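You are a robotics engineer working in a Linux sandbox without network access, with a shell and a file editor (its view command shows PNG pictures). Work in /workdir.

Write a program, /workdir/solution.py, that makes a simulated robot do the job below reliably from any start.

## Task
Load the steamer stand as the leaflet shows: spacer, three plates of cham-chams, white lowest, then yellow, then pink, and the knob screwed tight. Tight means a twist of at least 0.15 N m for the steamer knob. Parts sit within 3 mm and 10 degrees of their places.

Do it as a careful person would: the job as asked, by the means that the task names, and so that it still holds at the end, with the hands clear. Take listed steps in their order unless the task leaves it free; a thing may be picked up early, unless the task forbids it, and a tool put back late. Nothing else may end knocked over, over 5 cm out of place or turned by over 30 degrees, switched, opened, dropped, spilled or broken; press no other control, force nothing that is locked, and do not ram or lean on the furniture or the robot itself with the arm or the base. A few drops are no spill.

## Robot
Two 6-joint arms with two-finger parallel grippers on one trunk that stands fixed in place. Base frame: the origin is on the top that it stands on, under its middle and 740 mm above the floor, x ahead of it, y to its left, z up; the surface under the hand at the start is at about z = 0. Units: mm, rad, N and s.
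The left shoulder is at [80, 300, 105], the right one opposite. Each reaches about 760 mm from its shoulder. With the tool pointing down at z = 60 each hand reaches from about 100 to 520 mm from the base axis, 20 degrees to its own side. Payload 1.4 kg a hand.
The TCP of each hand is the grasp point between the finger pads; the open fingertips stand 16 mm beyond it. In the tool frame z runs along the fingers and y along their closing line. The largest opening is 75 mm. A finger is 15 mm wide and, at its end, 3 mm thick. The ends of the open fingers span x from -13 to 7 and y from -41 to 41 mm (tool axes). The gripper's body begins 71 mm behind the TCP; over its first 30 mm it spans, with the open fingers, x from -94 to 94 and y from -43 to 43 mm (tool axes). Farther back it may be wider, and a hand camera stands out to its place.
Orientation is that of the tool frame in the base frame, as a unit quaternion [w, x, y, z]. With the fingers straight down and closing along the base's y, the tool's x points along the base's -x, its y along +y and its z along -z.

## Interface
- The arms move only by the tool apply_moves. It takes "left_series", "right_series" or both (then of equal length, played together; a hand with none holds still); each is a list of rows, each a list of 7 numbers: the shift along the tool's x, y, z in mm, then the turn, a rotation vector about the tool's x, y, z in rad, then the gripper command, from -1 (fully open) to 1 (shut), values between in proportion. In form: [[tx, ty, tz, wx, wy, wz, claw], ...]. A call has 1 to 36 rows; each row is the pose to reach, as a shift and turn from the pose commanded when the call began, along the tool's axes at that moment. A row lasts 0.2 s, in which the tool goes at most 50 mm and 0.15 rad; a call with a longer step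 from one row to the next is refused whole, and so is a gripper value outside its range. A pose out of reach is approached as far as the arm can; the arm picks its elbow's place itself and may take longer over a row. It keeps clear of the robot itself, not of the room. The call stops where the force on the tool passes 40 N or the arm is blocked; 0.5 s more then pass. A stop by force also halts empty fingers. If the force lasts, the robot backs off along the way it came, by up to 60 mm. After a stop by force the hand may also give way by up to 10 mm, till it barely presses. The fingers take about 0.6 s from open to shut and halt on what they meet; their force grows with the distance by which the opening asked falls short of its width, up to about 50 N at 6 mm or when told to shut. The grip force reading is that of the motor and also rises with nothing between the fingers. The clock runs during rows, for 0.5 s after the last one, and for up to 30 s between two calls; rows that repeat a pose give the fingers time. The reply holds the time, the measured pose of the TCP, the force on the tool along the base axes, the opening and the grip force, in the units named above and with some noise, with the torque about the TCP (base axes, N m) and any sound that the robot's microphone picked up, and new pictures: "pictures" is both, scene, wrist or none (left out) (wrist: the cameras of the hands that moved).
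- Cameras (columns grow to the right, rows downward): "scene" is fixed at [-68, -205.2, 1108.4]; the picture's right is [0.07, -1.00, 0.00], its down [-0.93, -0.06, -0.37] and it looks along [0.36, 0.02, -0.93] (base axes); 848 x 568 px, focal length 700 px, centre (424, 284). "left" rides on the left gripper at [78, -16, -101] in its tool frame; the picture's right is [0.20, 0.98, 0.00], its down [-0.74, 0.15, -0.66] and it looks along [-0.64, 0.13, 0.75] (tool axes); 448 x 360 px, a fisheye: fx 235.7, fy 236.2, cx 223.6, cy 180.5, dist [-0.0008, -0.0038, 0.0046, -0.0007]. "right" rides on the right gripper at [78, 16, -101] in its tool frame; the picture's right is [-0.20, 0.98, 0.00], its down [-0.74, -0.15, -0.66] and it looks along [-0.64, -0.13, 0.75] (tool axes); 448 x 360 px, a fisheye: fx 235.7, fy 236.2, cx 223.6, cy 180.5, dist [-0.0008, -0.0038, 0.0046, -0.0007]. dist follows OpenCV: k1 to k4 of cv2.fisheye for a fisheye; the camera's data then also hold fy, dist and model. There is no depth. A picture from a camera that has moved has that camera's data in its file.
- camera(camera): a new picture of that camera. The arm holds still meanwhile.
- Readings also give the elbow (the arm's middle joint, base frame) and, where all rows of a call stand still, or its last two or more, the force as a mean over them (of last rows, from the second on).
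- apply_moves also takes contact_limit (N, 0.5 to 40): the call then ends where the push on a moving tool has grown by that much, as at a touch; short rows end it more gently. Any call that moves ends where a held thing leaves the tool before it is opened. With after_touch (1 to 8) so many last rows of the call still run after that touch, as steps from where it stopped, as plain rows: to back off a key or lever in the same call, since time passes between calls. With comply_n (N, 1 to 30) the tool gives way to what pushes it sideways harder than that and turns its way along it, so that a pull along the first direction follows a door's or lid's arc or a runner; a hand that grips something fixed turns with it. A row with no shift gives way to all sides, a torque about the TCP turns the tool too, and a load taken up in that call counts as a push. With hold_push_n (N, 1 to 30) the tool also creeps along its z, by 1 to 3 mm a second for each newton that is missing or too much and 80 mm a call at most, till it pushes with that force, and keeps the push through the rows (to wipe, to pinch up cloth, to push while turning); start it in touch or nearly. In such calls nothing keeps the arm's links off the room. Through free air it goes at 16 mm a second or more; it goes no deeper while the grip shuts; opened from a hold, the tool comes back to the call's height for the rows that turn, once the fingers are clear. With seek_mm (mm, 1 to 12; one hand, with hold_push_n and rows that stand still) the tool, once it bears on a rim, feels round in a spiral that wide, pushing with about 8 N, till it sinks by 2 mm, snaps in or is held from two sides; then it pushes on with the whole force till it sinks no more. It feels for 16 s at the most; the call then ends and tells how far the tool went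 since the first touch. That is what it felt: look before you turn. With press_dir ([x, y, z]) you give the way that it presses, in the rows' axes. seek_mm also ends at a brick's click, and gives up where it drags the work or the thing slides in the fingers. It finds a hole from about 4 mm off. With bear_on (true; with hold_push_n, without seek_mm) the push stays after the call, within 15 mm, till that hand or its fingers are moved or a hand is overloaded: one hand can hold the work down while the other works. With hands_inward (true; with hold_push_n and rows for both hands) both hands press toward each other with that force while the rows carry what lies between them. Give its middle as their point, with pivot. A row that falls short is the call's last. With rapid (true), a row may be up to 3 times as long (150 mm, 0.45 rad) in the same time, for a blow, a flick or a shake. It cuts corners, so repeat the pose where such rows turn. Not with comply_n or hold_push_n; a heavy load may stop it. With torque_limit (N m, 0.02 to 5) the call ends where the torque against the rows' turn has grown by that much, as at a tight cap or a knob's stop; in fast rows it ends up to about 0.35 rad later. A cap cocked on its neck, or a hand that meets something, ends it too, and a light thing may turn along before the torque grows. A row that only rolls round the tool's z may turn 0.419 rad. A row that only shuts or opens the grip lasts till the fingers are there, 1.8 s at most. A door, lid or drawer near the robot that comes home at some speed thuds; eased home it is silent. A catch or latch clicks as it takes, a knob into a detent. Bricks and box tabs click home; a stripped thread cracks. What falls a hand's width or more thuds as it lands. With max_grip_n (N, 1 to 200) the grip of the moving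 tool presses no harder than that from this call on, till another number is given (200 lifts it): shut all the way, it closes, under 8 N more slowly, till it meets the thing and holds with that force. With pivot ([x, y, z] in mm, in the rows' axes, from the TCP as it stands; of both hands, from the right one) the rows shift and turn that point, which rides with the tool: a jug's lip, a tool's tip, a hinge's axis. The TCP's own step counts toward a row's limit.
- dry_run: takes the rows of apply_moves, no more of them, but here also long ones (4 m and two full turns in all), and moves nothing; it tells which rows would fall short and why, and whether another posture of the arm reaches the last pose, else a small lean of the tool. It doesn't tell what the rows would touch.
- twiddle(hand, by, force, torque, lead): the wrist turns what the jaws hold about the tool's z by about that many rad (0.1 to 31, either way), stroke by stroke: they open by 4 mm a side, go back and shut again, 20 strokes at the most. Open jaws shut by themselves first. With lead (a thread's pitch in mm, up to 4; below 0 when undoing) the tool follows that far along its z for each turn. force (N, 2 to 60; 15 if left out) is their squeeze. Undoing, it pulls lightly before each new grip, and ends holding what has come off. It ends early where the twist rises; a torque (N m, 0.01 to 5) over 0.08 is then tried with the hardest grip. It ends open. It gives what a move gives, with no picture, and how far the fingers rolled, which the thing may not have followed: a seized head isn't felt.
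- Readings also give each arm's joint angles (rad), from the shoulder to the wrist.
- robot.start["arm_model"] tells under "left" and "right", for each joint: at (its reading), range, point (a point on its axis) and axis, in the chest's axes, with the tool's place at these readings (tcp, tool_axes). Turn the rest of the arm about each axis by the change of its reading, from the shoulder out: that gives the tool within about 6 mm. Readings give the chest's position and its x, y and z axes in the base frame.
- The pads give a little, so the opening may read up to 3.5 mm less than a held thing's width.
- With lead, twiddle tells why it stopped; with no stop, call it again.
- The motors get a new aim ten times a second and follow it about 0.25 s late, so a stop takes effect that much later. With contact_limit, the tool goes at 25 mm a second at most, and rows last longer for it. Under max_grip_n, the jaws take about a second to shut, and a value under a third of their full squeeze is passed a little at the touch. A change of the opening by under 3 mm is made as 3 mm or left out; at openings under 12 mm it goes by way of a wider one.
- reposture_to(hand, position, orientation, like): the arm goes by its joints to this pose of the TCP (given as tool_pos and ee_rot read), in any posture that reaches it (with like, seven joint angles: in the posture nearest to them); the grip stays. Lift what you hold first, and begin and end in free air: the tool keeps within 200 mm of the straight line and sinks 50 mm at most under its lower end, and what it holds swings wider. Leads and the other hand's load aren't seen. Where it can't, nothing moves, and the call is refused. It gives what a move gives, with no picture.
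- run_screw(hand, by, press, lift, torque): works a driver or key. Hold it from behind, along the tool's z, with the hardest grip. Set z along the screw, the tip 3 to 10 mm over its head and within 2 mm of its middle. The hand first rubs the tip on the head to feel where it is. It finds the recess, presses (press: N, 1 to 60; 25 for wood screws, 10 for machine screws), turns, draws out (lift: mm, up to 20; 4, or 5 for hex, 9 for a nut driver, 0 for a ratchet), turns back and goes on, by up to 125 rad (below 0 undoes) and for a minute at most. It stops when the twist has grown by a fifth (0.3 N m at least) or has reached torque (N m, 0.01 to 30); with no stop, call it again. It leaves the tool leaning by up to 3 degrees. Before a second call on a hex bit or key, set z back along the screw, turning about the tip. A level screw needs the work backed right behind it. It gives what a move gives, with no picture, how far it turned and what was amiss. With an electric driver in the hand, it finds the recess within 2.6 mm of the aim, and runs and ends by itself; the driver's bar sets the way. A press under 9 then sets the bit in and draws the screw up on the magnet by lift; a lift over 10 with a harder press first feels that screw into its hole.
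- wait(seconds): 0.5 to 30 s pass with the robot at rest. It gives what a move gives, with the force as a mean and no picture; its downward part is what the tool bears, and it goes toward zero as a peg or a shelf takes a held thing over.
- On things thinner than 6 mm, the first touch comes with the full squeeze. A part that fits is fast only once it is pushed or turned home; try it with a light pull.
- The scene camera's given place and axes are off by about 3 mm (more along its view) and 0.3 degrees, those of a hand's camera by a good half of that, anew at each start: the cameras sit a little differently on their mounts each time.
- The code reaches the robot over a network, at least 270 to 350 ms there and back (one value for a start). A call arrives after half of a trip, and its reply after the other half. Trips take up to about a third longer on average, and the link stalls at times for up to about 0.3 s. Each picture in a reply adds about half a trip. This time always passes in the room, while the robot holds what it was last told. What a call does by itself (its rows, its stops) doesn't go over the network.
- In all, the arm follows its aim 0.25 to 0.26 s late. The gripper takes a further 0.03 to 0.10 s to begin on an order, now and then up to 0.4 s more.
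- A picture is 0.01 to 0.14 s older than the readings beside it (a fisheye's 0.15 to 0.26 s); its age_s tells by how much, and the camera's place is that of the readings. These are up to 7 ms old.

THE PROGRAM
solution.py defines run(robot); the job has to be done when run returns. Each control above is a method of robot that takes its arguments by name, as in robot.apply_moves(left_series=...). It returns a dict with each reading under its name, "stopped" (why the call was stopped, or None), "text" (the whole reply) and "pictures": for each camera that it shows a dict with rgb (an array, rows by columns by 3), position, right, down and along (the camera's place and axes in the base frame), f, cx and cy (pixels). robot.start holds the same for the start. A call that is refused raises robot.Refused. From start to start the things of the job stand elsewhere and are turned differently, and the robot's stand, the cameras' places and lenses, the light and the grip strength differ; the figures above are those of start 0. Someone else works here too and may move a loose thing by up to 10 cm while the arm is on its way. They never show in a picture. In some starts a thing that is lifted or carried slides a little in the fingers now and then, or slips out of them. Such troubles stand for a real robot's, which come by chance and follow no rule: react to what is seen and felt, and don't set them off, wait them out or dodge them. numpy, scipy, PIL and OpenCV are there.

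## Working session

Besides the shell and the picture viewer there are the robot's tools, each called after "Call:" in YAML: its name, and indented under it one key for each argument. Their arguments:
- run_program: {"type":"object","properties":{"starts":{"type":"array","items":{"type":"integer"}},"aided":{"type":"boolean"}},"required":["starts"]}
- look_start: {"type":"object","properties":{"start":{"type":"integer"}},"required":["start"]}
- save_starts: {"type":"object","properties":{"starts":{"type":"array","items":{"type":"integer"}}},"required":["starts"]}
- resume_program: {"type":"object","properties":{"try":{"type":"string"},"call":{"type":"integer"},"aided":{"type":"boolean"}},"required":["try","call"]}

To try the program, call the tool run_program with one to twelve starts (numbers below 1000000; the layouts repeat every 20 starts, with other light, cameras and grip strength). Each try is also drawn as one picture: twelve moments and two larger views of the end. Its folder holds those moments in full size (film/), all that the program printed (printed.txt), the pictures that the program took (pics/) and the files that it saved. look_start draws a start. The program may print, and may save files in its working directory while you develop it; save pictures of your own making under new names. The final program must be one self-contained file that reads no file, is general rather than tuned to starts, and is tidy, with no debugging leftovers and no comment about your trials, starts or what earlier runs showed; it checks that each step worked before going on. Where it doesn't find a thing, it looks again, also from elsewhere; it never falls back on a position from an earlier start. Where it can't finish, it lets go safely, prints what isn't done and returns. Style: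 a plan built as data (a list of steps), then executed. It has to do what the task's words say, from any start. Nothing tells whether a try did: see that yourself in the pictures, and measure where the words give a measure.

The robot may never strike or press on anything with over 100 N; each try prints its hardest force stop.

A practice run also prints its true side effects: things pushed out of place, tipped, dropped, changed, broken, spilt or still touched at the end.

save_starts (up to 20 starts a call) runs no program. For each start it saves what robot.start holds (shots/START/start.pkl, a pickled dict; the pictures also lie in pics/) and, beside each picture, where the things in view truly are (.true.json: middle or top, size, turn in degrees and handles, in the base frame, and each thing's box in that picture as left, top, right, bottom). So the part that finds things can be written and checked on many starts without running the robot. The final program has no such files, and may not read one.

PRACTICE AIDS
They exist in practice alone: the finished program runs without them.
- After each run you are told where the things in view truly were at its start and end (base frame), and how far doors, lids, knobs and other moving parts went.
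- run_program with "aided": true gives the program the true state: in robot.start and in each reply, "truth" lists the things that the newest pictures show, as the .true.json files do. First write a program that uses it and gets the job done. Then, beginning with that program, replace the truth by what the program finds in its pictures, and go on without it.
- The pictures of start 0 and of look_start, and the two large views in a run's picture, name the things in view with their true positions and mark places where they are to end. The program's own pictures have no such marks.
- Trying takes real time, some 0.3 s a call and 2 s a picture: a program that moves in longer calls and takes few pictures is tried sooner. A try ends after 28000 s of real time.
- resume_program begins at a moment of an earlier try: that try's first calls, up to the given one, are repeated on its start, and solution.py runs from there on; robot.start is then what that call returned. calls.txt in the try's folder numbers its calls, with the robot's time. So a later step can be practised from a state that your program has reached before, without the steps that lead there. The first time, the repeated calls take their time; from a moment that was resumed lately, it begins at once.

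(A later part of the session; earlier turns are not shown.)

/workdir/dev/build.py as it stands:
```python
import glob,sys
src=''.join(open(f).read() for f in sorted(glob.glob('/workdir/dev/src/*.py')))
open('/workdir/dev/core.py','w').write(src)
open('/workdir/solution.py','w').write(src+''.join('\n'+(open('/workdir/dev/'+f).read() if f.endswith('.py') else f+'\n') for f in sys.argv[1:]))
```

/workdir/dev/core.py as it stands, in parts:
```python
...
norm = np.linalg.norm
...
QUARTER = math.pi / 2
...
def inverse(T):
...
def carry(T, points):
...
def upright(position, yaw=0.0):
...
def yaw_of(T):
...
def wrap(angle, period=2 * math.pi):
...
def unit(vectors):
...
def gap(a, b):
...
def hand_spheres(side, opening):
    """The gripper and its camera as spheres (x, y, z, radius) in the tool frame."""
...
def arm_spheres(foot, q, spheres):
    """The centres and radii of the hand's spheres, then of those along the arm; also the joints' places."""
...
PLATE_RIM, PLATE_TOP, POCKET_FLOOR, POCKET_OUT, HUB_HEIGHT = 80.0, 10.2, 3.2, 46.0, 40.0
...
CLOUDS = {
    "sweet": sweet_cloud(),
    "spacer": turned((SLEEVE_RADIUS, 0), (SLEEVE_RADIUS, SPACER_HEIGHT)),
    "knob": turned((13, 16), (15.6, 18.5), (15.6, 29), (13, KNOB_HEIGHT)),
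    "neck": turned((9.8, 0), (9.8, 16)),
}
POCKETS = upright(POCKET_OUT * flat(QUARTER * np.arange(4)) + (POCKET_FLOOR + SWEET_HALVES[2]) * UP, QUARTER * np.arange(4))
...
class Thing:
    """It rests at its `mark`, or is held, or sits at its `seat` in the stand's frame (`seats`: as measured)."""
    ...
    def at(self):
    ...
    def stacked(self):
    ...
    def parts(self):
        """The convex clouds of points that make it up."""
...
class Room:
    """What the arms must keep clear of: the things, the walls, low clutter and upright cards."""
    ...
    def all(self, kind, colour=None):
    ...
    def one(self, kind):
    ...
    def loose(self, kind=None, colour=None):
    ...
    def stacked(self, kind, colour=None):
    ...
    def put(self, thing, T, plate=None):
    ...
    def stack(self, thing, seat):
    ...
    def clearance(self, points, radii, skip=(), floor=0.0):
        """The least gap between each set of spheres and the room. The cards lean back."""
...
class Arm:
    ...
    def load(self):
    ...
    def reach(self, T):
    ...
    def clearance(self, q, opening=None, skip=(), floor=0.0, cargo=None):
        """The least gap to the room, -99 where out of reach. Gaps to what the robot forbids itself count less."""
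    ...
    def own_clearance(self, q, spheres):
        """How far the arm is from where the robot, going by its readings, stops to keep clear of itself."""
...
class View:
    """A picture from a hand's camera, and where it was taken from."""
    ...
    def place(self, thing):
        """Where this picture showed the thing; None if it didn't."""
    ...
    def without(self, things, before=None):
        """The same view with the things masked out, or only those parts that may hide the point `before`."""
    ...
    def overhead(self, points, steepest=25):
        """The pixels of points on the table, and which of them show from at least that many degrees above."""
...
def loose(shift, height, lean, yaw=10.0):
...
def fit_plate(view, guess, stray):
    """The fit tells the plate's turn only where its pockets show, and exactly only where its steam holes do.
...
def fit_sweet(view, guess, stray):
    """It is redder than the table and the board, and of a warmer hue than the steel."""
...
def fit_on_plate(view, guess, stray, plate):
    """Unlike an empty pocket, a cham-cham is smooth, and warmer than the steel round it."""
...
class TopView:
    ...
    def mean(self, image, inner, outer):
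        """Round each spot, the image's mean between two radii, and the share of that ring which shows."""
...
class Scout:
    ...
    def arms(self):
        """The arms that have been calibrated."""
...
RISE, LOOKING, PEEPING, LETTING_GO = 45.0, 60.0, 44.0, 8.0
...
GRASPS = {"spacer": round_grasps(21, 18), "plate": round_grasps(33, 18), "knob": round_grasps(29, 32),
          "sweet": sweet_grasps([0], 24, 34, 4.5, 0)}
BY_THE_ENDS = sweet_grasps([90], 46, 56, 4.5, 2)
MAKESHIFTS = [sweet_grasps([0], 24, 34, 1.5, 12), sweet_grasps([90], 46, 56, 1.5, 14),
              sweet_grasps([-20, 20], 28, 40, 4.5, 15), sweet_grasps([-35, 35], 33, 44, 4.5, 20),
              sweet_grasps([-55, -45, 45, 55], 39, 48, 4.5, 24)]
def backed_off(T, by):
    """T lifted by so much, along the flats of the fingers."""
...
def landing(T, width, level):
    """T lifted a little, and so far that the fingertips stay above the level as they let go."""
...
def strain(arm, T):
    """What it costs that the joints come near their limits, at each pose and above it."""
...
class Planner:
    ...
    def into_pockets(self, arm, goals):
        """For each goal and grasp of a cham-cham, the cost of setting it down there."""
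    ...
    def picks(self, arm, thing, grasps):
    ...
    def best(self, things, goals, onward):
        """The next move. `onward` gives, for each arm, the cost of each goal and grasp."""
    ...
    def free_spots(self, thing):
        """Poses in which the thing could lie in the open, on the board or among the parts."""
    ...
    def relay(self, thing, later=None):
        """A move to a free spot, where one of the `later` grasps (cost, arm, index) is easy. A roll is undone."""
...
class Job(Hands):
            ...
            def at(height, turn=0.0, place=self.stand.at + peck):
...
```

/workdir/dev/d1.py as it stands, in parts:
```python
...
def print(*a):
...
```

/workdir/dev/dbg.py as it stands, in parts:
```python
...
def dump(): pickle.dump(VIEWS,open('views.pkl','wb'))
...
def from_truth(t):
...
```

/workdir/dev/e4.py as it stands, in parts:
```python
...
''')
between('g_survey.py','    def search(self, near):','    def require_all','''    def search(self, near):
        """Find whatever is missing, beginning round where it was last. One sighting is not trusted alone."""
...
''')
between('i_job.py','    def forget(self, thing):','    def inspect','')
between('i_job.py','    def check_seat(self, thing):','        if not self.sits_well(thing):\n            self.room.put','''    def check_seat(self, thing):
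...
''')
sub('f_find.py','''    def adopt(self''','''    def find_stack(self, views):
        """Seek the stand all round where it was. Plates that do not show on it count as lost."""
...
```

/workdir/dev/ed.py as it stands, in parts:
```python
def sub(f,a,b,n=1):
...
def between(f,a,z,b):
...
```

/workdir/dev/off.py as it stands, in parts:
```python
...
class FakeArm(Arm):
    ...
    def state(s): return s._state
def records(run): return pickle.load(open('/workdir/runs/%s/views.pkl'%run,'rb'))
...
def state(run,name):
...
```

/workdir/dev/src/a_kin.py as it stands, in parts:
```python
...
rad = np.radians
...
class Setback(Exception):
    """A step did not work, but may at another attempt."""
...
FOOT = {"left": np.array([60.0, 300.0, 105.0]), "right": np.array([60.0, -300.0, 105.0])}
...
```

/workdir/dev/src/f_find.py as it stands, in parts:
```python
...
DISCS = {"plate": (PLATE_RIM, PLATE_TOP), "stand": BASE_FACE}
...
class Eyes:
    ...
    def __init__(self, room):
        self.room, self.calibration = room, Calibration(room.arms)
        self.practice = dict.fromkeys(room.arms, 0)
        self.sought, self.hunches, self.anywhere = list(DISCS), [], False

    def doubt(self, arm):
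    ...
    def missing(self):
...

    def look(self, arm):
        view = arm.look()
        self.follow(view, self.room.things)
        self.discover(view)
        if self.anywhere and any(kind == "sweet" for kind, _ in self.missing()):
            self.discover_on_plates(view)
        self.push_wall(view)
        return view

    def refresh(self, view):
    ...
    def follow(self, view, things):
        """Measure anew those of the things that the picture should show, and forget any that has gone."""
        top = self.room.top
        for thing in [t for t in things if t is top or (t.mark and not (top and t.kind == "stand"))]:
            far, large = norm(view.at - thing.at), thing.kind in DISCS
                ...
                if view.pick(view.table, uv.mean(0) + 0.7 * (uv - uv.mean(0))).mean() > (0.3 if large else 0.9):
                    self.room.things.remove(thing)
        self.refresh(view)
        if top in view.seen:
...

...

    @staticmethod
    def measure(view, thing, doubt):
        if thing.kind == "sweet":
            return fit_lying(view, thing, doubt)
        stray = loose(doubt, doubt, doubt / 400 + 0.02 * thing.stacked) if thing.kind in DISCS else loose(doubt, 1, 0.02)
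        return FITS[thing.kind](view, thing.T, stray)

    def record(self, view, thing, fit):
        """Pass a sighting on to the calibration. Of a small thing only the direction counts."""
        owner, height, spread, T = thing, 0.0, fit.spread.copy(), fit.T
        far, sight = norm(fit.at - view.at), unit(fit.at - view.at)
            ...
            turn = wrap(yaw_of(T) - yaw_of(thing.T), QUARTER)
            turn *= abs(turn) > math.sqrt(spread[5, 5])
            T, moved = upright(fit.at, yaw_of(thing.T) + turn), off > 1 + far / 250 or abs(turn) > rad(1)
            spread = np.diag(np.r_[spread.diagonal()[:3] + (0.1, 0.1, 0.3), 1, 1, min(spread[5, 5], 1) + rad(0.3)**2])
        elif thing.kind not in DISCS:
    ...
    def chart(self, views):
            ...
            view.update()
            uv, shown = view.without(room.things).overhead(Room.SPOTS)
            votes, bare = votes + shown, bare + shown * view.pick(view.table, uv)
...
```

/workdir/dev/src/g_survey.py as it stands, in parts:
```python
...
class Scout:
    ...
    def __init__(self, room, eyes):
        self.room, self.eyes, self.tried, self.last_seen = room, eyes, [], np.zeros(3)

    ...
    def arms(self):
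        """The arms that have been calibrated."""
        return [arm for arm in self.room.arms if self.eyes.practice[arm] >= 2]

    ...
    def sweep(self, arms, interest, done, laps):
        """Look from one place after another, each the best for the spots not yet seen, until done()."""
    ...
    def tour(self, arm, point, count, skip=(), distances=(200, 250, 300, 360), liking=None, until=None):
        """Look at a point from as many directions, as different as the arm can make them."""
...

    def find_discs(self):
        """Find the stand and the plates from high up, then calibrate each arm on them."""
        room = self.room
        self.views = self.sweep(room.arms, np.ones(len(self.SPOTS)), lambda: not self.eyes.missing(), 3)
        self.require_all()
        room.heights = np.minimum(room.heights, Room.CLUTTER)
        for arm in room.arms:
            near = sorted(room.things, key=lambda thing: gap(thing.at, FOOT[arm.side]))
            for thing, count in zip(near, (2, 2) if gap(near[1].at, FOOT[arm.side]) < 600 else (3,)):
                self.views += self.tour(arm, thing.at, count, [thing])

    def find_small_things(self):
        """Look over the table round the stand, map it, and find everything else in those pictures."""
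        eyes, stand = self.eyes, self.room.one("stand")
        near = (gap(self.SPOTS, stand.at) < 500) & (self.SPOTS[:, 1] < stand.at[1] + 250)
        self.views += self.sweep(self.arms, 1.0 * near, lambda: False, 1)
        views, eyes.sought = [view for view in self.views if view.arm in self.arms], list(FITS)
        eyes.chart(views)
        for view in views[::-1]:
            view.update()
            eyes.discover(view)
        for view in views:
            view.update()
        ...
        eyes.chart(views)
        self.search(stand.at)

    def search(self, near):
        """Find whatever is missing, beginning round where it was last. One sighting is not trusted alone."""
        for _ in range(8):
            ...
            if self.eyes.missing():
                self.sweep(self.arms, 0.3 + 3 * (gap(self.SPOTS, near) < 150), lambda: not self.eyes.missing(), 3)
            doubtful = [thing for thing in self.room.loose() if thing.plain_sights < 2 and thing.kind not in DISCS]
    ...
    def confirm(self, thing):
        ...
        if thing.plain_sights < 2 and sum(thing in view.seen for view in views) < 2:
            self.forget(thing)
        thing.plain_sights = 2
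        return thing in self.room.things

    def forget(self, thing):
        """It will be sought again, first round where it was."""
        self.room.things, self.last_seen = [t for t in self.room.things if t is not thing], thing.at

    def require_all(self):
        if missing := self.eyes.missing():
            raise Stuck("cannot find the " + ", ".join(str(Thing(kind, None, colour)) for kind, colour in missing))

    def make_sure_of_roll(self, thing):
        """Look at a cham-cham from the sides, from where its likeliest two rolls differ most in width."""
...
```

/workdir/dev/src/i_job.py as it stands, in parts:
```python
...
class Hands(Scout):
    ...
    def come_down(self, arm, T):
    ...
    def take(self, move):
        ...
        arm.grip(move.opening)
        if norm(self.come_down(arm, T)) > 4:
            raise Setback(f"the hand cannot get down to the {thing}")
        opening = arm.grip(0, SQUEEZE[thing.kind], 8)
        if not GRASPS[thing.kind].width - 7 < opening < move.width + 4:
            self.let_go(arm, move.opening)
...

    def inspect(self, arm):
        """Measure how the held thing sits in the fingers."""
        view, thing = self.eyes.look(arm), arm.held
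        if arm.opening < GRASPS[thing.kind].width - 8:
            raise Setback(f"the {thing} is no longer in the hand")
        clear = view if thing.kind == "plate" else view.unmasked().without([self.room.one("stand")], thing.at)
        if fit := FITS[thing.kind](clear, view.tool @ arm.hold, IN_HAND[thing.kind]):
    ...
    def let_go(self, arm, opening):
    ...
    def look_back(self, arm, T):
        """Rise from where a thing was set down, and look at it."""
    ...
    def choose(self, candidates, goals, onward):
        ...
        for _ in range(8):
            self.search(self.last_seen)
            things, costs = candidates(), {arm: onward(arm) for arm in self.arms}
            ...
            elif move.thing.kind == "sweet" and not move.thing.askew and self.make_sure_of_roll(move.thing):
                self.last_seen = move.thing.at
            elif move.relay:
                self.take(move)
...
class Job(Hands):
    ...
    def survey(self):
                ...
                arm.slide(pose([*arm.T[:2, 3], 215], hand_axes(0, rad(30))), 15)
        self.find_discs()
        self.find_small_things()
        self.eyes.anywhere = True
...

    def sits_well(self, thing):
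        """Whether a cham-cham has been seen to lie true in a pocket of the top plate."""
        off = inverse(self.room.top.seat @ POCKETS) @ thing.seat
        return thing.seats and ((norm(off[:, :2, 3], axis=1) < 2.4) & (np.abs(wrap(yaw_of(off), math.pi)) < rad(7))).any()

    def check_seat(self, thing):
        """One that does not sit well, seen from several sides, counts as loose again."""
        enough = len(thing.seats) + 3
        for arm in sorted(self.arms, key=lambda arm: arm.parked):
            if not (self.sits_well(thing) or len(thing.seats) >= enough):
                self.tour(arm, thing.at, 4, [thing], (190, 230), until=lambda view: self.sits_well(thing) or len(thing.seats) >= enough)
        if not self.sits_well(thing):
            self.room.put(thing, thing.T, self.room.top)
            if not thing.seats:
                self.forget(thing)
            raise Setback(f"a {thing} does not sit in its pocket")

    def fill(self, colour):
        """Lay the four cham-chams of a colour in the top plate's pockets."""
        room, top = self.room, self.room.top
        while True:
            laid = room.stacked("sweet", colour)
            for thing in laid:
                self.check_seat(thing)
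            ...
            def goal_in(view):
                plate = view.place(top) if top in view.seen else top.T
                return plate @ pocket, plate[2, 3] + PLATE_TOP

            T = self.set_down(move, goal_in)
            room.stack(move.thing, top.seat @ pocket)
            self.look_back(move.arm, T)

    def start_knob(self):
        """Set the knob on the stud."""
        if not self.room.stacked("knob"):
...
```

```bash
cd /workdir/dev; cp -r src src_bak8; cat > t86.py <<'E'
exec(open('/workdir/dev/off.py').read())
out=[]
for run in sys.argv[2:]:
    R=records(run)
    for i,r in enumerate(R[:-1]):
        th=r['things']; tops=[t for t in th if t[0]=='plate' and t[3] is not None]
        if not tops or not r['truth']: continue
        top=max(tops,key=lambda t:t[2][2,3]); laid=[t for t in th if t[0]=='sweet' and t[3] is not None and t[2][2,3]>top[2][2,3]]
        if not laid or any(t[0]=='knob' and t[3] is not None for t in th): continue
        v=View(r['pic'],FakeArm(r))
        if norm(v.at-top[2][:3,3])>300: continue
        things=[]
        for k,c,T,s in th:
            t=Thing(k,T,c); t.seat=s; things.append(t)
            if T is top[2]: P=t
        clear=v.without([t for t in things if t is not P],P.parts()[0].mean(0))
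        if clear.overhead(P.parts()[0],18)[1].mean()<.4: continue
        f=fit_plate(clear,P.T,loose(7,7,.04))
        if not f or abs(f.at[2]-P.at[2])>4: continue
        turn=wrap(yaw_of(f.T)-yaw_of(P.T),QUARTER); sd=f.spread[5,5]**.5; turn*=abs(turn)>sd
        A=upright(f.at,yaw_of(P.T)+turn); B=f.T@upright((0,0,0),wrap(yaw_of(A)-yaw_of(f.T)))
        tp=[t for t in r['truth'] if 'plate' in t['name'] and gap(t['centre'],f.at)<20]
        if not tp: continue
        tp=max(tp,key=lambda t:t['centre'][2]); TP=from_truth(tp).T
        if abs(TP[2,3]-f.at[2])>8: continue
        TP=TP@upright((0,0,0),QUARTER*np.round((yaw_of(A)-yaw_of(TP))/QUARTER))
        for t in things:
            if t.kind=='sweet' and t.seat is not None and t.at[2]>P.at[2] and norm(v.at-t.at)<280:
                tt=[x for x in r['truth'] if 'cham' in x['name'] and norm(x['centre']-t.at)<12]
                if not tt: continue
                k=gap(carry(A,POCKETS[:,:3,3]),t.at).argmin(); X=from_truth(tt[0]).T
                D0=inverse(TP@POCKETS[k])@X
                cl=v.without([o for o in things if o is not t],t.at); shown=cl.overhead(carry(A@POCKETS[k],CLOUDS['sweet']),30)[1].mean()
                e=dict(run=run,i=i,tag=r['tag'],k=k,col=t.colour,el=np.degrees(math.asin(unit(v.at-t.at)[2])),d=norm(v.at-t.at),shown=shown,sd=sd,true=np.r_[D0[:2,3],np.degrees(wrap(yaw_of(D0),math.pi))],tilt=tt[0].get('tilt',0),lean=np.degrees(norm(f.T[:2,2])),dyaw=np.degrees(wrap(yaw_of(A)-yaw_of(TP))),rim=f.met['rim'])
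                if shown>.5:
                  for n,F in (('A',A),('B',B)):
                    g=fit_sweet(cl,F@POCKETS[k],loose(4,.4,.03,.2))
                    if g:
                        D=inverse(F@POCKETS[k])@g.T; e[n]=np.r_[D[:2,3],np.degrees(wrap(yaw_of(D),math.pi))]; e[n+'s']=(g.score,g.met['outline'],g.share)
                  e['ok']=bool(fit_on_plate(cl,B@POCKETS[k],loose(4,.4,.03,.2),B))
                out.append(e)
pickle.dump(out,open(sys.argv[1],'wb')); print(len(out))
E
python3 build.py >/dev/null; (time python3 t86.py p1.pkl 035_start52 035_start56 035_start59 036_start62 036_start63 ) 2>&1 | head -3 & (python3 t86.py p2.pkl 036_start64 036_start65 036_start66 036_start67 036_start68 032_start32 032_start22); wait
```

```text
459

real	0m37.016s
490
```

```bash
cd /workdir/dev; cat > t87.py <<'E'
import pickle,numpy as np
np.set_printoptions(suppress=True,precision=2,linewidth=200)
E=pickle.load(open('p1.pkl','rb'))+pickle.load(open('p2.pkl','rb'))
E=[e for e in E if abs(e['tilt'])%180<10]
def rep(name,S):
    o='%-22s n%4d'%(name,len(S))
    for n in 'AB':
        d=np.array([e[n]-e['true'] for e in S if n in e]).reshape(-1,3)
        if len(d): r=np.hypot(d[:,0],d[:,1]); o+=' | %s n%d mean %s med %.1f p90 %.1f p98 %.1f yaw p90 %.1f'%(n,len(d),d.mean(0).round(1),np.median(r),*np.quantile(r,[.9,.98]),np.quantile(abs(d[:,2]),.9))
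    print(o,'ok',sum(e.get('ok',0) for e in S))
rep('all',E)
G=[e for e in E if e['shown']>.7]
for a,b in ((30,40),(40,50),(50,60),(60,70),(70,91)): rep('el%d'%a,[e for e in G if a<=e['el']<b])
for a,b in ((0,.05),(.05,1),(1,99)): rep('sd%g'%a,[e for e in G if a<=e['sd']<b])
for a,b in ((.5,.7),(.7,.9),(.9,1.1)): rep('shown%g'%a,[e for e in E if a<=e['shown']<b])
for c in ('white','yellow','pink'): rep(c,[e for e in G if e['col']==c])
for a,b in ((0,18),(18,24),(24,30),(30,36),(36,50)): rep('score%d'%a,[e for e in G if 'Bs' in e and a<=e['Bs'][0]<b])
for t in sorted({e['tag'].split('/')[0] for e in G}): rep(t,[e for e in G if e['tag'].split('/')[0]==t])
rep('ok',[e for e in G if e['ok']]); rep('notok',[e for e in G if not e['ok']])
d=np.array([e['true'] for e in E]); print('true',d.mean(0),d.std(0),np.abs(d).max(0))
for r in sorted({e['run'] for e in E}):
    S=[e for e in E if e['run']==r]; print(r,'dyaw',np.quantile([e['dyaw'] for e in S],[0,.1,.5,.9,1]).round(1),'dots %.2f'%np.mean([e['sd']<.05 for e in S]),'lean %.1f'%np.median([e['lean'] for e in S]))
E
python3 t87.py
```

```text
all                    n 937 | A n665 mean [-0.1  0.1  0.1] med 0.8 p90 1.6 p98 2.7 yaw p90 2.3 | B n667 mean [-0. -0.  0.] med 0.7 p90 1.4 p98 2.7 yaw p90 2.2 ok 606
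el30                   n  82 | A n80 mean [-0.1 -0.   0. ] med 1.0 p90 1.7 p98 2.6 yaw p90 3.4 | B n79 mean [-0.  -0.2 -0.1] med 0.9 p90 1.7 p98 2.4 yaw p90 3.5 ok 68
el40                   n 184 | A n182 mean [-0.1  0.2  0.1] med 0.8 p90 1.6 p98 2.3 yaw p90 2.4 | B n182 mean [-0. -0.  0.] med 0.8 p90 1.3 p98 1.9 yaw p90 2.1 ok 174
el50                   n 143 | A n142 mean [-0.2  0.1  0.1] med 0.7 p90 1.3 p98 1.9 yaw p90 1.8 | B n143 mean [-0.1 -0.  -0. ] med 0.7 p90 1.1 p98 1.4 yaw p90 1.8 ok 139
el60                   n  98 | A n98 mean [-0.2  0.2  0.1] med 0.7 p90 1.5 p98 3.4 yaw p90 1.6 | B n98 mean [-0.1  0.1 -0.1] med 0.7 p90 1.3 p98 3.0 yaw p90 1.6 ok 96
el70                   n  81 | A n81 mean [-0.1  0.1  0.2] med 0.7 p90 1.2 p98 1.9 yaw p90 1.2 | B n81 mean [-0.   0.1  0.1] med 0.7 p90 1.2 p98 1.6 yaw p90 1.0 ok 81
sd0                    n 181 | A n181 mean [-0.1  0.1  0.1] med 0.8 p90 1.3 p98 1.9 yaw p90 1.7 | B n181 mean [-0.   0.   0.1] med 0.7 p90 1.3 p98 1.6 yaw p90 1.6 ok 179
sd0.05                 n 407 | A n402 mean [-0.1  0.1  0.1] med 0.8 p90 1.6 p98 2.9 yaw p90 2.3 | B n402 mean [-0.1 -0.  -0. ] med 0.7 p90 1.3 p98 2.8 yaw p90 2.1 ok 379
sd1                    n   0 ok 0
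shown0.5               n  86 | A n82 mean [ 0.  -0.1  0.3] med 0.9 p90 2.0 p98 3.0 yaw p90 3.2 | B n84 mean [ 0.2 -0.3  0.3] med 1.0 p90 2.3 p98 3.8 yaw p90 7.8 ok 48
shown0.7               n  76 | A n74 mean [-0.2 -0.   0.1] med 0.8 p90 1.7 p98 3.0 yaw p90 2.5 | B n74 mean [-0.1 -0.  -0.2] med 0.8 p90 1.4 p98 1.9 yaw p90 2.4 ok 70
shown0.9               n 512 | A n509 mean [-0.1  0.1  0.1] med 0.8 p90 1.5 p98 2.2 yaw p90 2.1 | B n509 mean [-0.1  0.   0. ] med 0.7 p90 1.3 p98 2.1 yaw p90 1.9 ok 488
white                  n 270 | A n267 mean [-0.2  0.1  0.2] med 0.8 p90 1.6 p98 2.6 yaw p90 2.2 | B n267 mean [-0.1 -0.   0.1] med 0.7 p90 1.3 p98 2.0 yaw p90 2.1 ok 245
yellow                 n 175 | A n174 mean [-0.   0.1 -0.2] med 0.8 p90 1.5 p98 3.3 yaw p90 2.2 | B n174 mean [-0.   0.  -0.2] med 0.7 p90 1.3 p98 3.2 yaw p90 2.1 ok 173
pink                   n 143 | A n142 mean [-0.2  0.3  0.2] med 0.8 p90 1.4 p98 1.8 yaw p90 1.7 | B n142 mean [-0.1  0.1  0.1] med 0.7 p90 1.2 p98 1.6 yaw p90 1.7 ok 140
score0                 n   1 | A n1 mean [-1.4  1.9  1.2] med 2.4 p90 2.4 p98 2.4 yaw p90 1.2 | B n1 mean [-1.4  2.4  2.4] med 2.8 p90 2.8 p98 2.8 yaw p90 2.4 ok 1
score18                n  28 | A n27 mean [-0.1 -0.4  0. ] med 0.8 p90 1.6 p98 2.2 yaw p90 5.7 | B n28 mean [-0.1 -0.5 -0.5] med 1.1 p90 2.0 p98 2.3 yaw p90 6.0 ok 21
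score24                n  89 | A n89 mean [-0.1  0.2  0.3] med 0.7 p90 1.4 p98 2.7 yaw p90 3.1 | B n89 mean [ 0.1 -0.   0.3] med 0.8 p90 1.4 p98 2.3 yaw p90 2.6 ok 81
score30                n 191 | A n191 mean [-0.1  0.2  0.1] med 0.8 p90 1.5 p98 1.9 yaw p90 2.2 | B n191 mean [-0.1  0.  -0. ] med 0.7 p90 1.3 p98 1.7 yaw p90 2.0 ok 183
score36                n 274 | A n274 mean [-0.2  0.1  0.1] med 0.8 p90 1.5 p98 2.5 yaw p90 1.4 | B n274 mean [-0.1  0.  -0. ] med 0.7 p90 1.2 p98 1.6 yaw p90 1.4 ok 272
g                      n 588 | A n583 mean [-0.1  0.1  0.1] med 0.8 p90 1.5 p98 2.5 yaw p90 2.2 | B n583 mean [-0.1 -0.   0. ] med 0.7 p90 1.3 p98 2.0 yaw p90 2.0 ok 558
ok                     n 558 | A n557 mean [-0.1  0.1  0.1] med 0.8 p90 1.5 p98 2.5 yaw p90 2.2 | B n558 mean [-0.1 -0.  -0. ] med 0.7 p90 1.3 p98 2.0 yaw p90 2.0 ok 558
notok                  n  30 | A n26 mean [-0.1 -0.   0.1] med 0.5 p90 1.5 p98 1.7 yaw p90 1.6 | B n25 mean [-0.  -0.1  0.2] med 0.7 p90 1.6 p98 2.1 yaw p90 2.8 ok 0
true [ 0.18 -0.08 -0.01] [0.93 0.95 1.27] [3.48 4.15 6.  ]
032_start22 dyaw [-5.3 -0.3  0.2  0.2  0.2] dots 0.20 lean 0.8
032_start32 dyaw [-0.2  0.   0.4  0.6  0.8] dots 0.74 lean 1.6
035_start52 dyaw [-0.   0.2  0.2  1.2  1.2] dots 0.22 lean 1.9
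035_start56 dyaw [-5.6 -0.5 -0.2  0.9  0.9] dots 0.27 lean 1.8
035_start59 dyaw [-5.6 -0.7 -0.1  0.   0.6] dots 0.35 lean 0.6
036_start62 dyaw [-0.6 -0.4  0.2  0.6  1. ] dots 0.56 lean 0.5
036_start63 dyaw [-0.6 -0.6 -0.4  0.4  0.5] dots 0.30 lean 0.6
036_start64 dyaw [-1.  -0.7 -0.6  0.5  0.6] dots 0.35 lean 1.2
036_start65 dyaw [-0.1  0.4  0.6  0.6  0.6] dots 0.22 lean 1.4
036_start66 dyaw [-0.6 -0.6 -0.4  0.4  0.5] dots 0.30 lean 0.5
036_start67 dyaw [0.4 0.4 0.4 0.4 0.4] dots 0.08 lean 0.4
036_start68 dyaw [-0.5 -0.4  0.3  2.1  2.2] dots 0.62 lean 1.9
```

```bash
cd /workdir/dev; cat > t88.py <<'E'
import pickle,numpy as np,collections
np.set_printoptions(suppress=True,precision=1,linewidth=200)
E=pickle.load(open('p1.pkl','rb'))+pickle.load(open('p2.pkl','rb'))
G=collections.defaultdict(list)
for e in E: G[e['run'],e['col'],e['k']].append(e)
T=[]
for k,S in G.items():
    t=np.array([e['true'] for e in S]); m=np.array([e['B'] for e in S if 'B' in e and e['shown']>.7 and abs(e['dyaw'])<4]).reshape(-1,3)
    T.append(np.median(t,0))
    if np.hypot(*np.median(t,0)[:2])>2 or np.hypot(t[:,0],t[:,1]).max()>2.7 or len(m) and np.hypot(*np.median(m,0)[:2])>2 or len(m)<2: print(k,len(S),'true',np.median(t,0),'max',np.hypot(t[:,0],t[:,1]).max().round(1),'meas',len(m),np.median(m,0) if len(m) else '',S[0]['tilt'])
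T=np.array(T); print(len(T),T.mean(0),T.std(0),np.sort(np.hypot(T[:,0],T[:,1]))[-12:])
E
python3 t88.py; grep -v "height\|down \[" ../runs/036_start67/log.txt | cut -c1-190 | sed -n '/== 4/,$p' | tail -32 | uniq -f4 | head -40
```

```text
('035_start52', 'yellow', np.int64(3)) 5 true [-2.2 -1.6  2. ] max 2.7 meas 4 [-2.4 -0.8  3.6] 47
('035_start52', 'pink', np.int64(3)) 9 true [-1.7 -1.1  3. ] max 2.0 meas 7 [-2.1 -1.2  2.2] 2
('035_start56', 'yellow', np.int64(2)) 17 true [2.  0.2 0. ] max 2.3 meas 3 [ 1.5  0.2 -0.5] 2
('035_start56', 'yellow', np.int64(0)) 6 true [-1.  -0.8  0.5] max 2.7 meas 5 [-1.3 -2.3 -0. ] 2
('036_start62', 'yellow', np.int64(3)) 7 true [-2.  -0.3  0. ] max 2.4 meas 3 [-2.2 -1.   0.2] 0
('036_start62', 'pink', np.int64(0)) 5 true [0.1 2.4 0. ] max 2.4 meas 2 [ 0.3  1.2 -1.5] 0
('036_start64', 'yellow', np.int64(2)) 8 true [ 2.  -0.5  0. ] max 2.1 meas 7 [ 1.3 -0.2  0.1] 1
('036_start64', 'pink', np.int64(3)) 11 true [-1.  -1.9  0. ] max 2.5 meas 10 [-1.5 -1.7  0.2] 0
('036_start64', 'pink', np.int64(0)) 5 true [ 0.2 -0.   0. ] max 0.2 meas 1 [-0.4 -0.  -0.3] 1
('036_start66', 'pink', np.int64(1)) 5 true [ 1.1 -0.2  1. ] max 1.1 meas 2 [2.6 0.1 4. ] 0
('036_start68', 'white', np.int64(3)) 6 true [-0.7 -1.3  0. ] max 3.0 meas 5 [-1.3 -1.2  0.5] 2
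('032_start32', 'white', np.int64(0)) 13 true [-0.9  1.8 -3. ] max 2.0 meas 7 [-0.9  1.9 -2.8] 1
('032_start32', 'yellow', np.int64(0)) 34 true [-1.6 -1.7  1. ] max 5.8 meas 18 [-0.1 -0.5 -0.7] 1
106 [ 0.2 -0.1 -0.1] [0.9 0.9 1.3] [1.8 1.8 2.  2.  2.  2.  2.  2.1 2.2 2.3 2.4 2.7]
[380 v90 t867] confirm white cham-cham [472.  -8.  48.]
[382 v91 t872] take right white cham-cham askew at [474.  -9.  49.] [0. 0. 0. 0.] h-113 t-32 b0 -> [260. -52.  10.] h83 t-32 b0 w46 cost 16.5 RELAY
   opening 45.6 6.8
   v92 in hand [ 0.4 -0.8  0.8 -6.3  5.1 -3.5] 45.6 est [261. -52.  55.] TRUE [260. -53.  54.] y-136 t0
   v93 put [259.4 -52.2  10. ] [  0.  -8.  -4. -16.] TRUE [259. -53.  10.] y-136 t0
[407 v96 t941] take right white cham-cham at [259. -52.  10.] [  0. -26. -17. -39.] h-6 t15 b16 -> [471. -10.  48.] h-29 t15 b16 w24 cost 2.3
   opening 24.6 5.8
   v97 in hand [ 0.  -0.2  0.1 -5.4 -3.8  1.5] 24.6 est [472. -24.  92.] TRUE [472. -24.  93.] y-174 t0
!! [434 v103 t1008] lay the white cham-chams in it: a white cham-cham does not sit in its pocket
[473 v119 t1135] confirm white cham-cham [471. -10.  49.]
!! [475 v120 t1139] lay the white cham-chams in it: no way to take hold of the white cham-cham
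!! [515 v120 t1189] STUCK too many setbacks
```

```bash
cd /workdir/dev; cat > e1.py <<'E'
exec(open('ed.py').read())
sub('f_find.py','''        self.sought, self.hunches, self.anywhere = list(DISCS), [], False
''','''        self.sought, self.hunches, self.gone, self.anywhere = list(DISCS), [], [], False
''')
sub('f_find.py','''    def look(self, arm):
        view = arm.look()
''','''    def forget(self, thing):
        """It will be sought again, first round where it was."""
        if thing in self.room.things:
            self.room.things.remove(thing)
            self.gone.append(thing)

    def look(self, arm):
        view = arm.look()
''')
sub('f_find.py','''                    self.room.things.remove(thing)
        self.refresh(view)''','''                    self.forget(thing)
        self.refresh(view)''')
sub('f_find.py','''            turn *= abs(turn) > math.sqrt(spread[5, 5])
            T, moved = upright(fit.at, yaw_of(thing.T) + turn), off > 1 + far / 250 or abs(turn) > rad(1)
''','''            turn *= abs(turn) > 2 * math.sqrt(spread[5, 5])
            T, moved = T @ upright((0, 0, 0), yaw_of(thing.T) + turn - yaw_of(T)), off > 1 + far / 250 or abs(turn) > rad(1)
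''')
sub('f_find.py','view.without(room.things).overhead(Room.SPOTS)','view.without(room.things + self.gone).overhead(Room.SPOTS)')
between('g_survey.py','''    def forget(self, thing):''','''    def require_all''','')
sub('g_survey.py','self.forget(thing)','self.eyes.forget(thing)')
sub('g_survey.py','''self.room, self.eyes, self.tried, self.last_seen = room, eyes, [], np.zeros(3)''','''self.room, self.eyes, self.tried, self.views = room, eyes, [], []''')
sub('g_survey.py','''        """The arms that have been calibrated."""
        return [arm for arm in self.room.arms if self.eyes.practice[arm] >= 2]''','''        """The arms that have been calibrated; both while neither is."""
        return [arm for arm in self.room.arms if self.eyes.practice[arm] >= 2] or self.room.arms''')
between('g_survey.py','''    def find_discs(self):''','''        views, eyes.sought =''','''    def find_discs(self):
        """Find the stand and the plates from high up."""
        self.views += self.sweep(self.room.arms, self.interest(), lambda: not self.eyes.missing(), 3)
        self.require_all()
        self.room.heights = np.minimum(self.room.heights, Room.CLUTTER)

    def calibrate(self):
        """Let each arm look at the nearest of them from all sides."""
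        for arm in self.room.arms:
            self.find_discs()
            near = sorted(self.room.things, key=lambda thing: gap(thing.at, FOOT[arm.side]))
            for thing, count in zip(near, (2, 2) if gap(near[1].at, FOOT[arm.side]) < 600 else (3,)):
                self.views += self.tour(arm, thing.at, count, [thing])

    def find_small_things(self):
        """Look over the table round the stand, map it, and find everything else in those pictures."""
        self.find_discs()
        eyes, stand = self.eyes, self.room.one("stand")
        near = (gap(self.SPOTS, stand.at) < 500) & (self.SPOTS[:, 1] < stand.at[1] + 250)
        self.views += self.sweep(self.arms, 1.0 * near, lambda: False, 1)
        self.find_discs()
''')
sub('g_survey.py','''        self.search(stand.at)

    def search(self, near):
        """Find whatever is missing, beginning round where it was last. One sighting is not trusted alone."""''','''        self.search()

    def interest(self):
        """How much each spot is worth a look: most round where something was last seen."""
        last = [gap(self.SPOTS, thing.at) < 150 for thing in self.eyes.gone[-2:]]
        return 0.3 + 3.0 * np.any(last, 0) if last else np.ones(len(self.SPOTS))

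    def search(self):
        """Find whatever is missing. One sighting is not trusted alone."""''')
sub('g_survey.py','self.sweep(self.arms, 0.3 + 3 * (gap(self.SPOTS, near) < 150), lambda','self.sweep(self.arms, self.interest(), lambda')
s=open('src/i_job.py').read()
s=s.replace('self.forget(','self.eyes.forget(').replace('self.search(self.last_seen)','self.search()')
open('src/i_job.py','w').write(s)
sub('i_job.py','''                self.last_seen = move.thing.at
''','''                continue
''')
sub('i_job.py','''        self.find_discs()
        self.find_small_things()''','''        self.calibrate()
        self.find_small_things()''')
sub('i_job.py','''        self.come_down(arm, T)
        self.let_go(arm, move.width + LETTING_GO)
''','''        self.come_down(arm, T)
        self.check_grip(arm)
        self.let_go(arm, move.width + LETTING_GO)
''')
sub('i_job.py','''    def inspect(self, arm):
        """Measure how the held thing sits in the fingers."""
        view, thing = self.eyes.look(arm), arm.held
        if arm.opening < GRASPS[thing.kind].width - 8:
            raise Setback(f"the {thing} is no longer in the hand")
''','''    @staticmethod
    def check_grip(arm):
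        if arm.opening < GRASPS[arm.held.kind].width - 8:
            raise Setback(f"the {arm.held} is no longer in the hand")

    def inspect(self, arm):
        """Measure how the held thing sits in the fingers."""
        view, thing = self.eyes.look(arm), arm.held
        self.check_grip(arm)
''')
between('i_job.py','''    def sits_well(self, thing):''','''    def fill(self''','''    def sits_well(self, thing):
        """Whether a cham-cham has been seen to lie true in a pocket of the top plate."""
        off = inverse(self.room.top.seat @ POCKETS) @ thing.seat
        return thing.seats and ((norm(off[:, :2, 3], axis=1) < 2.4) & (np.abs(wrap(yaw_of(off), math.pi)) < rad(7))).any()

    def check_seat(self, thing):
        """Look at a laid cham-cham from several sides if need be, and take it out again if it lies amiss."""
        enough, seat = len(thing.seats) + 3, thing.seat

        def decided(view=None):
            return self.sits_well(thing) or len(thing.seats) >= enough

        for arm in sorted(self.arms, key=lambda arm: arm.parked):
            if not decided():
                self.tour(arm, thing.at, 3, [thing], (190, 230), until=decided)
        if len(thing.seats) >= 3 and not self.sits_well(thing):
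            self.room.put(thing, thing.T, self.room.top)
            if self.planner.relay(thing):
                raise Setback(f"a {thing} does not sit in its pocket")
            print(f"A {thing} seems to lie a little off its place and cannot be taken out again.")
            self.room.stack(thing, seat)

''')
between('i_job.py','''        while True:
            laid =''','''            empty =''','''        while len(laid := room.stacked("sweet", colour)) < len(POCKETS):
''')
sub('i_job.py','''                plate = view.place(top) if top in view.seen else top.T
                return plate @ pocket, plate[2, 3] + PLATE_TOP
''','''                goal = (view.place(top) if top in view.seen else top.T) @ pocket
                return goal, goal[2, 3] - pocket[2, 3] + PLATE_TOP
''')
sub('i_job.py','''            self.look_back(move.arm, T)

    def start_knob''','''            self.look_back(move.arm, T)
            self.check_seat(move.thing)

    def start_knob''')
E
cat ed.py; python3 e1.py; grep -n "owner.mark = Landmark" src/f_find.py; sed -n '/def fill/,/def start_knob/p' src/i_job.py; cat src/a_kin.py | sed -n '/^def hand_axes/,$p'
```

```text
def sub(f,a,b,n=1):
    s=open('/workdir/dev/src/'+f).read(); assert s.count(a)>=1,(f,a); assert n==0 or s.count(a)==1,('many',f,a); open('/workdir/dev/src/'+f,'w').write(s.replace(a,b))
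def between(f,a,z,b):
    s=open('/workdir/dev/src/'+f).read(); i=s.index(a); j=s.index(z,i) if z else len(s); open('/workdir/dev/src/'+f,'w').write(s[:i]+b+s[j:])
178:            owner.mark = Landmark(T if thing.stacked else pose(fit.at, owner.T[:3, :3]), owner.mark.height, owner.mark.doubt)
    def fill(self, colour):
        """Lay the four cham-chams of a colour in the top plate's pockets."""
        room, top = self.room, self.room.top
        while len(laid := room.stacked("sweet", colour)) < len(POCKETS):
            empty = np.array([P for P in POCKETS if all(gap((top.T @ P)[:3, 3], other.at) > 20 for other in laid)])
            pockets = np.concatenate([empty, empty @ upright((0, 0, 0), math.pi)])
            move = self.choose(lambda: room.loose("sweet", colour), top.T @ pockets,
                               lambda arm: self.planner.into_pockets(arm, top.T @ pockets))
            pocket = inverse(top.T) @ move.goal
            self.take(move)

            def goal_in(view):
                goal = (view.place(top) if top in view.seen else top.T) @ pocket
                return goal, goal[2, 3] - pocket[2, 3] + PLATE_TOP

            T = self.set_down(move, goal_in)
            room.stack(move.thing, top.seat @ pocket)
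            self.look_back(move.arm, T)
            self.check_seat(move.thing)

    def start_knob(self):
def hand_axes(heading, tilt, bank=0.0):
    """Fingers down, tipped toward `heading` by `tilt`; the closing line dips by `bank`."""
    return spin(2, heading) @ spin(0, bank) @ spin(1, -tilt) @ np.diag([-1.0, 1.0, -1.0])


# ---------------------------------------------------------------- the arm's geometry

FOOT = {"left": np.array([60.0, 300.0, 105.0]), "right": np.array([60.0, -300.0, 105.0])}
LINKS = np.array([[20, 0, 0], [0, 0, 264], [245, 0, 60], [73.9, 0, 0], [0, 0, 0], [166.4, 0, -44]])
AXES = (2, 1, 1, 1, 2, 0)
FLANGE = np.array([[0, 0, 1], [0, 1, 0], [-1, 0, 0]], float)
LOWEST = np.array([-2.5, -1.45, -1.02, -1.5, -1.5, -2.03])
HIGHEST = np.array([2.5, 2.0, 1.40, 1.52, 1.5, 2.03])
ALONG_THE_ARM = np.array([1.5, 1.75, 2, 2.25, 2.5, 2.75, 3, 3.5])


def chain(foot, q):
    """The tool's pose, and each joint's place and axis."""
    p, R = np.broadcast_to(foot[:3, 3], q.shape[:-1] + (3,)), foot[:3, :3]
    places, axes = [], []
    for k, (axis, link) in enumerate(zip(AXES, LINKS)):
        R = R @ spin(axis, q[..., k])
        places.append(p)
        axes.append(R[..., axis])
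        p = p + R @ link
    return pose(p, R @ FLANGE), np.stack(places, -2), np.stack(axes, -2)


def joints_for(foot, T):
    """Joint angles with the elbow up; NaN where the arm is too short."""
    T = inverse(foot) @ T
    wrist = T[..., :3, 3] - LINKS[5, 0] * T[..., :3, 2] + LINKS[5, 2] * T[..., :3, 0]
    swing = np.arctan2(wrist[..., 1], wrist[..., 0])
    M = spin(2, -swing) @ T[..., :3, :3] @ FLANGE.T
    pitch = wrap(np.arctan2(-M[..., 2, 0], M[..., 0, 0]) - QUARTER) + QUARTER
    out = np.hypot(wrist[..., 0], wrist[..., 1]) - LINKS[0, 0] - LINKS[3, 0] * np.cos(pitch)
    high = wrist[..., 2] + LINKS[3, 0] * np.sin(pitch)
    upper, fore, span = LINKS[1, 2], norm(LINKS[2]), np.hypot(out, high)
    span = np.where((span > 30) & (span < upper + fore), span, np.nan)
    shoulder = np.arctan2(out, high) - np.arccos((upper**2 + span**2 - fore**2) / (2 * upper * span))
    elbow = (math.pi - np.arccos((upper**2 + fore**2 - span**2) / (2 * upper * fore))
             - math.atan2(LINKS[2, 0], LINKS[2, 2]))
    return np.stack([swing, shoulder, elbow, pitch - shoulder - elbow,
                     np.arcsin(np.clip(M[..., 1, 0], -1, 1)), np.arctan2(-M[..., 1, 2], M[..., 1, 1])], -1)


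def gravity_torques(q, load):
    """What each joint bears (N m), with `load` kg at the tool."""
    T, places, axes = chain(np.eye(4), q)
    p, x, z = np.moveaxis(places, -2, 0), T[..., :3, 0], T[..., :3, 2]
    weights = [(1, 1.47, (p[1] + p[2]) / 2), (2, 0.98, (p[2] + p[3]) / 2), (3, 0.47, 0.3 * p[3] + 0.7 * p[4]),
               (4, 0.40, p[4] + 15 * z), (5, 0.55, p[4] + 85 * z + 4 * x), (5, np.array(load)[..., None], T[..., :3, 3])]
    return sum(9.81 * mass * levers(centre, places, axes) * (np.arange(6) <= k) for k, mass, centre in weights)


def levers(point, places, axes):
    """The torque at each joint (N m) of one newton that pulls straight down at the point."""
    return np.cross(point[..., None, :] - places, axes)[..., 2] / 1000


def hand_spheres(side, opening):
    """The gripper and its camera as spheres (x, y, z, radius) in the tool frame."""
    spheres, outward = [], -1 if side == "left" else 1
    for z in (14.5, 10.5, 5.5, 0, -8, -18, -30, -42):
        r = np.interp(z, (-50, -5, 16), (15, 3.5, 1.4))
        back, front = -6 - 1.27 * (16 - z) + 1.3 * r, 7.5 - r
        spare = np.interp(z, (-40, 5), (4, 0))
        for x in np.linspace(back, front, 2 + int((front - back) / max(1.8 * r, 5))):
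            spheres += [(x, sign * (opening / 2 + r), z, r + spare) for sign in (1, -1)]
    spheres += [(x, y, -72, 21) for x in (-78, -55, -31, -8) for y in (-28, 0, 28)]
    spheres += [(-44, 0, z, 37) for z in (-105, -135, -166)]
    spheres += [(x, outward * 0.13 * (x + 44), -113, 13) for x in (0, 15, 30, 45, 60)]
    return np.array(spheres + [(85, outward * 17, -109, 23)])


def arm_spheres(foot, q, spheres):
    """The centres and radii of the hand's spheres, then of those along the arm; also the joints' places."""
    T, places, _ = chain(foot, q)
    k, share = ALONG_THE_ARM.astype(int), ALONG_THE_ARM[:, None] % 1
    links = places[..., k, :] * (1 - share) + places[..., k + 1, :] * share
    return np.concatenate([carry(T, spheres[:, :3]), links], -2), np.r_[spheres[:, 3], np.full(len(k), 45.0)], places


def outside(across, along):
    """Signed distance from a corner, given the distances from its two sides."""
    return np.hypot(np.maximum(across, 0), np.maximum(along, 0)) + np.minimum(np.maximum(across, along), 0)


def from_segment(points, a, b):
    share = np.clip(((points - a) * (b - a)).sum(-1) / ((b - a)**2).sum(-1), 0, 1)
    return norm(points - a - share[..., None] * (b - a), axis=-1)


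def from_foot(points, side):
    """The distance from an arm's post and from the plate that it stands on."""
    x, y, z = np.moveaxis(np.abs(points - FOOT[side] * (1, 1, 0)), -1, 0)
    return np.minimum(outside(np.hypot(x, y) - 45, z - 150), outside(outside(x - 36, y - 100), z - 20))
```

```bash
cd /workdir/dev; cat > e2.py <<'E'
exec(open('ed.py').read())
sub('i_job.py','''            self.look_back(move.arm, T)
            self.check_seat(move.thing)
''','''            self.look_back(move.arm, T)
        for thing in laid:
            self.check_seat(thing)
''')
E
python3 e2.py; cat >> off.py <<'E'
def upgrade(job):
    job.eyes.gone=getattr(job.eyes,'gone',[])
    for a in job.room.arms: a.barred=getattr(a,'barred',[])
    return job
E
sed -i 's/    for a in job.room.arms: a.barred=getattr(a,.barred.,\[\])/&\n    job.eyes.gone=getattr(job.eyes,"gone",[])/' d1.py
python3 build.py; ls ../runs/036_start68/*.pkl | tr '\n' ' ' | sed 's/..\/runs\/036_start68\///g' | cut -c1-300; grep -v "height\|down \[" ../runs/036_start68/log.txt | cut -c1-190 | sed -n '/== 4/,$p' | head -30
cat > t89.py <<'E'
exec(open('/workdir/dev/off.py').read())
job=upgrade(state('036_start68',4)); room=job.room
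for t in room.things: print(t,t.at.round(),round(np.degrees(yaw_of(t.T))),t.askew)
th=min(room.things,key=lambda t:gap(t.at,(172,-246))); a=room.arms[1]
for g in [GRASPS['sweet'],BY_THE_ENDS]+MAKESHIFTS:
    T=th.T@g.poses; s=strain(a,T); ok=np.isfinite(s); q=a.reach(T[ok]); sp=hand_spheres(a.side,g.opening); P,r,_=arm_spheres(a.foot,q,sp)
    own=a.own_clearance(q,sp); rm=room.clearance(P,r,[th]); print(g.width,len(T),'reach',ok.sum(),'own>1',(own>1).sum(),'room',(rm>.2).sum(),'both',((own>1)&(rm>.2)).sum(),'best own',own.max().round() if ok.any() else '',np.isfinite(job.planner.picks(a,th,g)).sum())
E
python3 t89.py
```

```text
fail195.pkl fail259.pkl fail273.pkl fail280.pkl fail287.pkl fail294.pkl fail301.pkl fail308.pkl fail318.pkl fail326.pkl fail333.pkl fail341.pkl fail348.pkl fail355.pkl fail363.pkl fail371.pkl fail378.pkl fail385.pkl fail392.pkl fail399.pkl fail407.pkl fail415.pkl fail422.pkl fail430.pkl fail438.pkl 
== 4 [144 v39 t377] lay the white cham-chams in it
[144 v39 t377] take right white cham-cham at [ 312. -108.   22.] [  0. -55. -26. -39.] h-54 t40 b0 -> [313.  69.  48.] h-48 t40 b0 w24 cost 1.2
   opening 23.4 6.7
   v40 in hand [ 1.  -0.2 -1.1 -1.6  1.6  5.6] 23.4 est [312.  67.  96.] TRUE [313.  68.  95.] y-172 t0
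[167 v44 t424] take right white cham-cham at [ 385. -120.   22.] [  0. -14. -52. -49.] h86 t40 b0 -> [365.  30.  48.] h52 t40 b0 w24 cost 1.2
   opening 23.4 7.1
   v45 in hand [-0.4 -0.1 -0.5  1.1 -0.1 -0.3] 23.4 est [365.  30.  94.] TRUE [365.  29.  94.] y-82 t0
!! [195 v50 t480] lay the white cham-chams in it: a white cham-cham does not sit in its pocket
[197 v50 t483] take right white cham-cham askew at [364.  32.  49.] [  0. -27. -72. -69.] h53 t40 b0 -> [ 338. -104.   22.] h-81 t40 b0 w24 cost 13.7 RELAY
   opening 23.4 6.1
   v51 in hand [-0.3 -0.2 -1.2  1.9  1.  -0.9] 23.4 est [ 336. -104.   69.] TRUE [ 336. -104.   69.] y135 t2
   v52 put [ 336.3 -103.7   22. ] [ 25. -11. -11. -13.] TRUE [ 335. -104.   22.] y134 t0
[218 v53 t523] take left white cham-cham at [ 336. -104.   22.] [  0. -36. -36. -38.] h10 t16 b8 -> [404.  82.  49.] h41 t16 b8 w24 cost 1.1
   opening 24.4 2.7
   v54 in hand [ 0.4  0.7 -0.7  2.7 -1.7 -1.2] 24.4 est [404.  76.  96.] TRUE [405.  76.  96.] y-172 t0
[241 v56 t568] take left white cham-cham at [482.  99.  10.] [  0. -17. -83. -17.] h-41 t-0 b8 -> [365.  30.  49.] h-40 t-0 b8 w24 cost 1.5
   opening 24.2 4.7
   v57 in hand [-0.7  0.6  0.5  2.  -2.8  0.7] 24.2 est [359.  29.  94.] TRUE [359.  29.  94.] y98 t0
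!! [259 v59 t601] lay the white cham-chams in it: no way to take hold of the white cham-cham
[270 v63 t633] confirm white cham-cham [ 173. -247.   13.]
!! [273 v64 t647] lay the white cham-chams in it: no way to take hold of the white cham-cham
[278 v65 t654] confirm white cham-cham [ 171. -244.   13.]
!! [280 v66 t658] lay the white cham-chams in it: no way to take hold of the white cham-cham
[285 v67 t672] confirm white cham-cham [ 173. -246.   13.]
!! [287 v68 t676] lay the white cham-chams in it: no way to take hold of the white cham-cham
[292 v69 t686] confirm white cham-cham [ 172. -245.   13.]
!! [294 v70 t691] lay the white cham-chams in it: no way to take hold of the white cham-cham
[299 v71 t700] confirm white cham-cham [ 173. -245.   13.]
!! [301 v72 t705] lay the white cham-chams in it: no way to take hold of the white cham-cham
[306 v73 t715] confirm white cham-cham [ 173. -245.   13.]
plate [405. 498.   0.] 3 False
plate [609. 233.   0.] 0 False
stand [359.  75.   0.] 8 False
plate [359.  75.  35.] 8 False
pink cham-cham [ 458. -319.   12.] 54 False
white cham-cham [482.  99.  10.] -66 False
pink cham-cham [243.  69.  10.] -97 False
white cham-cham [ 312. -108.   22.] -16 False
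yellow cham-cham [142.   0.  10.] -24 False
knob [191.  76.   0.] 0 False
yellow cham-cham [385. -44.  11.] -93 True
spacer [359.  75.  11.] 8 False
pink cham-cham [423. 244.  10.] 62 False
white cham-cham [ 173. -247.   11.] -24 True
pink cham-cham [ 248. -342.   12.] 6 False
yellow cham-cham [ 302. -294.   22.] -1 True
yellow cham-cham [ 234. -149.   22.] -21 False
white cham-cham [ 385. -120.   22.] -66 False
board [ 322. -177.    0.] -6 False
24 100 reach 74 own>1 42 room 63 both 33 best own 52.0 32
46 20 reach 14 own>1 2 room 0 both 0 best own 11.0 0
24 100 reach 74 own>1 43 room 70 both 39 best own 51.0 38
46 20 reach 14 own>1 2 room 13 both 1 best own 10.0 1
28 40 reach 29 own>1 21 room 25 both 17 best own 40.0 14
33 40 reach 27 own>1 18 room 10 both 3 best own 28.0 3
39 80 reach 53 own>1 36 room 11 both 0 best own 22.0 0
```

```bash
cd /workdir/dev; cat > t89.py <<'E'
exec(open('/workdir/dev/off.py').read())
job=upgrade(state('036_start68','fail273')); room=job.room; top=room.top
job0=upgrade(state('036_start68',4)); th=min(job0.room.things,key=lambda t:gap(t.at,(172,-246))); room.things.append(th)
laid=room.stacked('sweet','white'); print([t.at.round() for t in laid])
empty = np.array([P for P in POCKETS if all(gap((top.T @ P)[:3, 3], other.at) > 20 for other in laid)])
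pockets = np.concatenate([empty, empty @ upright((0, 0, 0), math.pi)]); goals=top.T@pockets
on={a:job.planner.into_pockets(a,goals) for a in job.arms}
for a,c in on.items(): print(a.side,np.isfinite(c).sum(),c.min(),np.isfinite(job.planner.picks(a,th,GRASPS['sweet'])).sum())
print(goals[0][:3,3],len(job.planner.free_spots(th)),job.planner.relay(th) is not None, job.planner.best([th],goals,on))
g=GRASPS['sweet']; T=landing(goals[:,None]@g.poses,g.width,top.at[2]+PLATE_TOP).reshape(-1,4,4)
for a in job.arms:
    s=strain(a,T); ok=np.isfinite(s); print(a.side,'reach',ok.sum())
    for lift,w in ((0,32),(6,32),(22,32),(45,44)):
        f=a.clearance(a.reach(backed_off(T[ok],lift)),w); print(lift,np.sort(f)[-5:])
E
python3 t89.py
```

```text
[array([361.,  30.,  48.]), array([314.,  76.,  48.]), array([405.,  78.,  48.])]
left 50 0.0 1
right 2 0.5419942616204187 32
[357.81 121.83  48.23] 2784 True None
left reach 112
0 [1.69 1.71 1.71 1.71 1.71]
6 [7.5  7.52 7.52 7.52 7.52]
22 [23.34 23.34 23.34 23.38 23.38]
45 [36.97 37.55 37.55 38.31 38.31]
right reach 26
0 [-5.48 -2.86 -2.86  1.45  1.45]
6 [-5.77 -2.46 -2.46  5.04  5.04]
22 [-5.44 -1.79 -1.79  5.06  5.06]
45 [ 2.13  3.1   3.1  12.49 12.49]
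```

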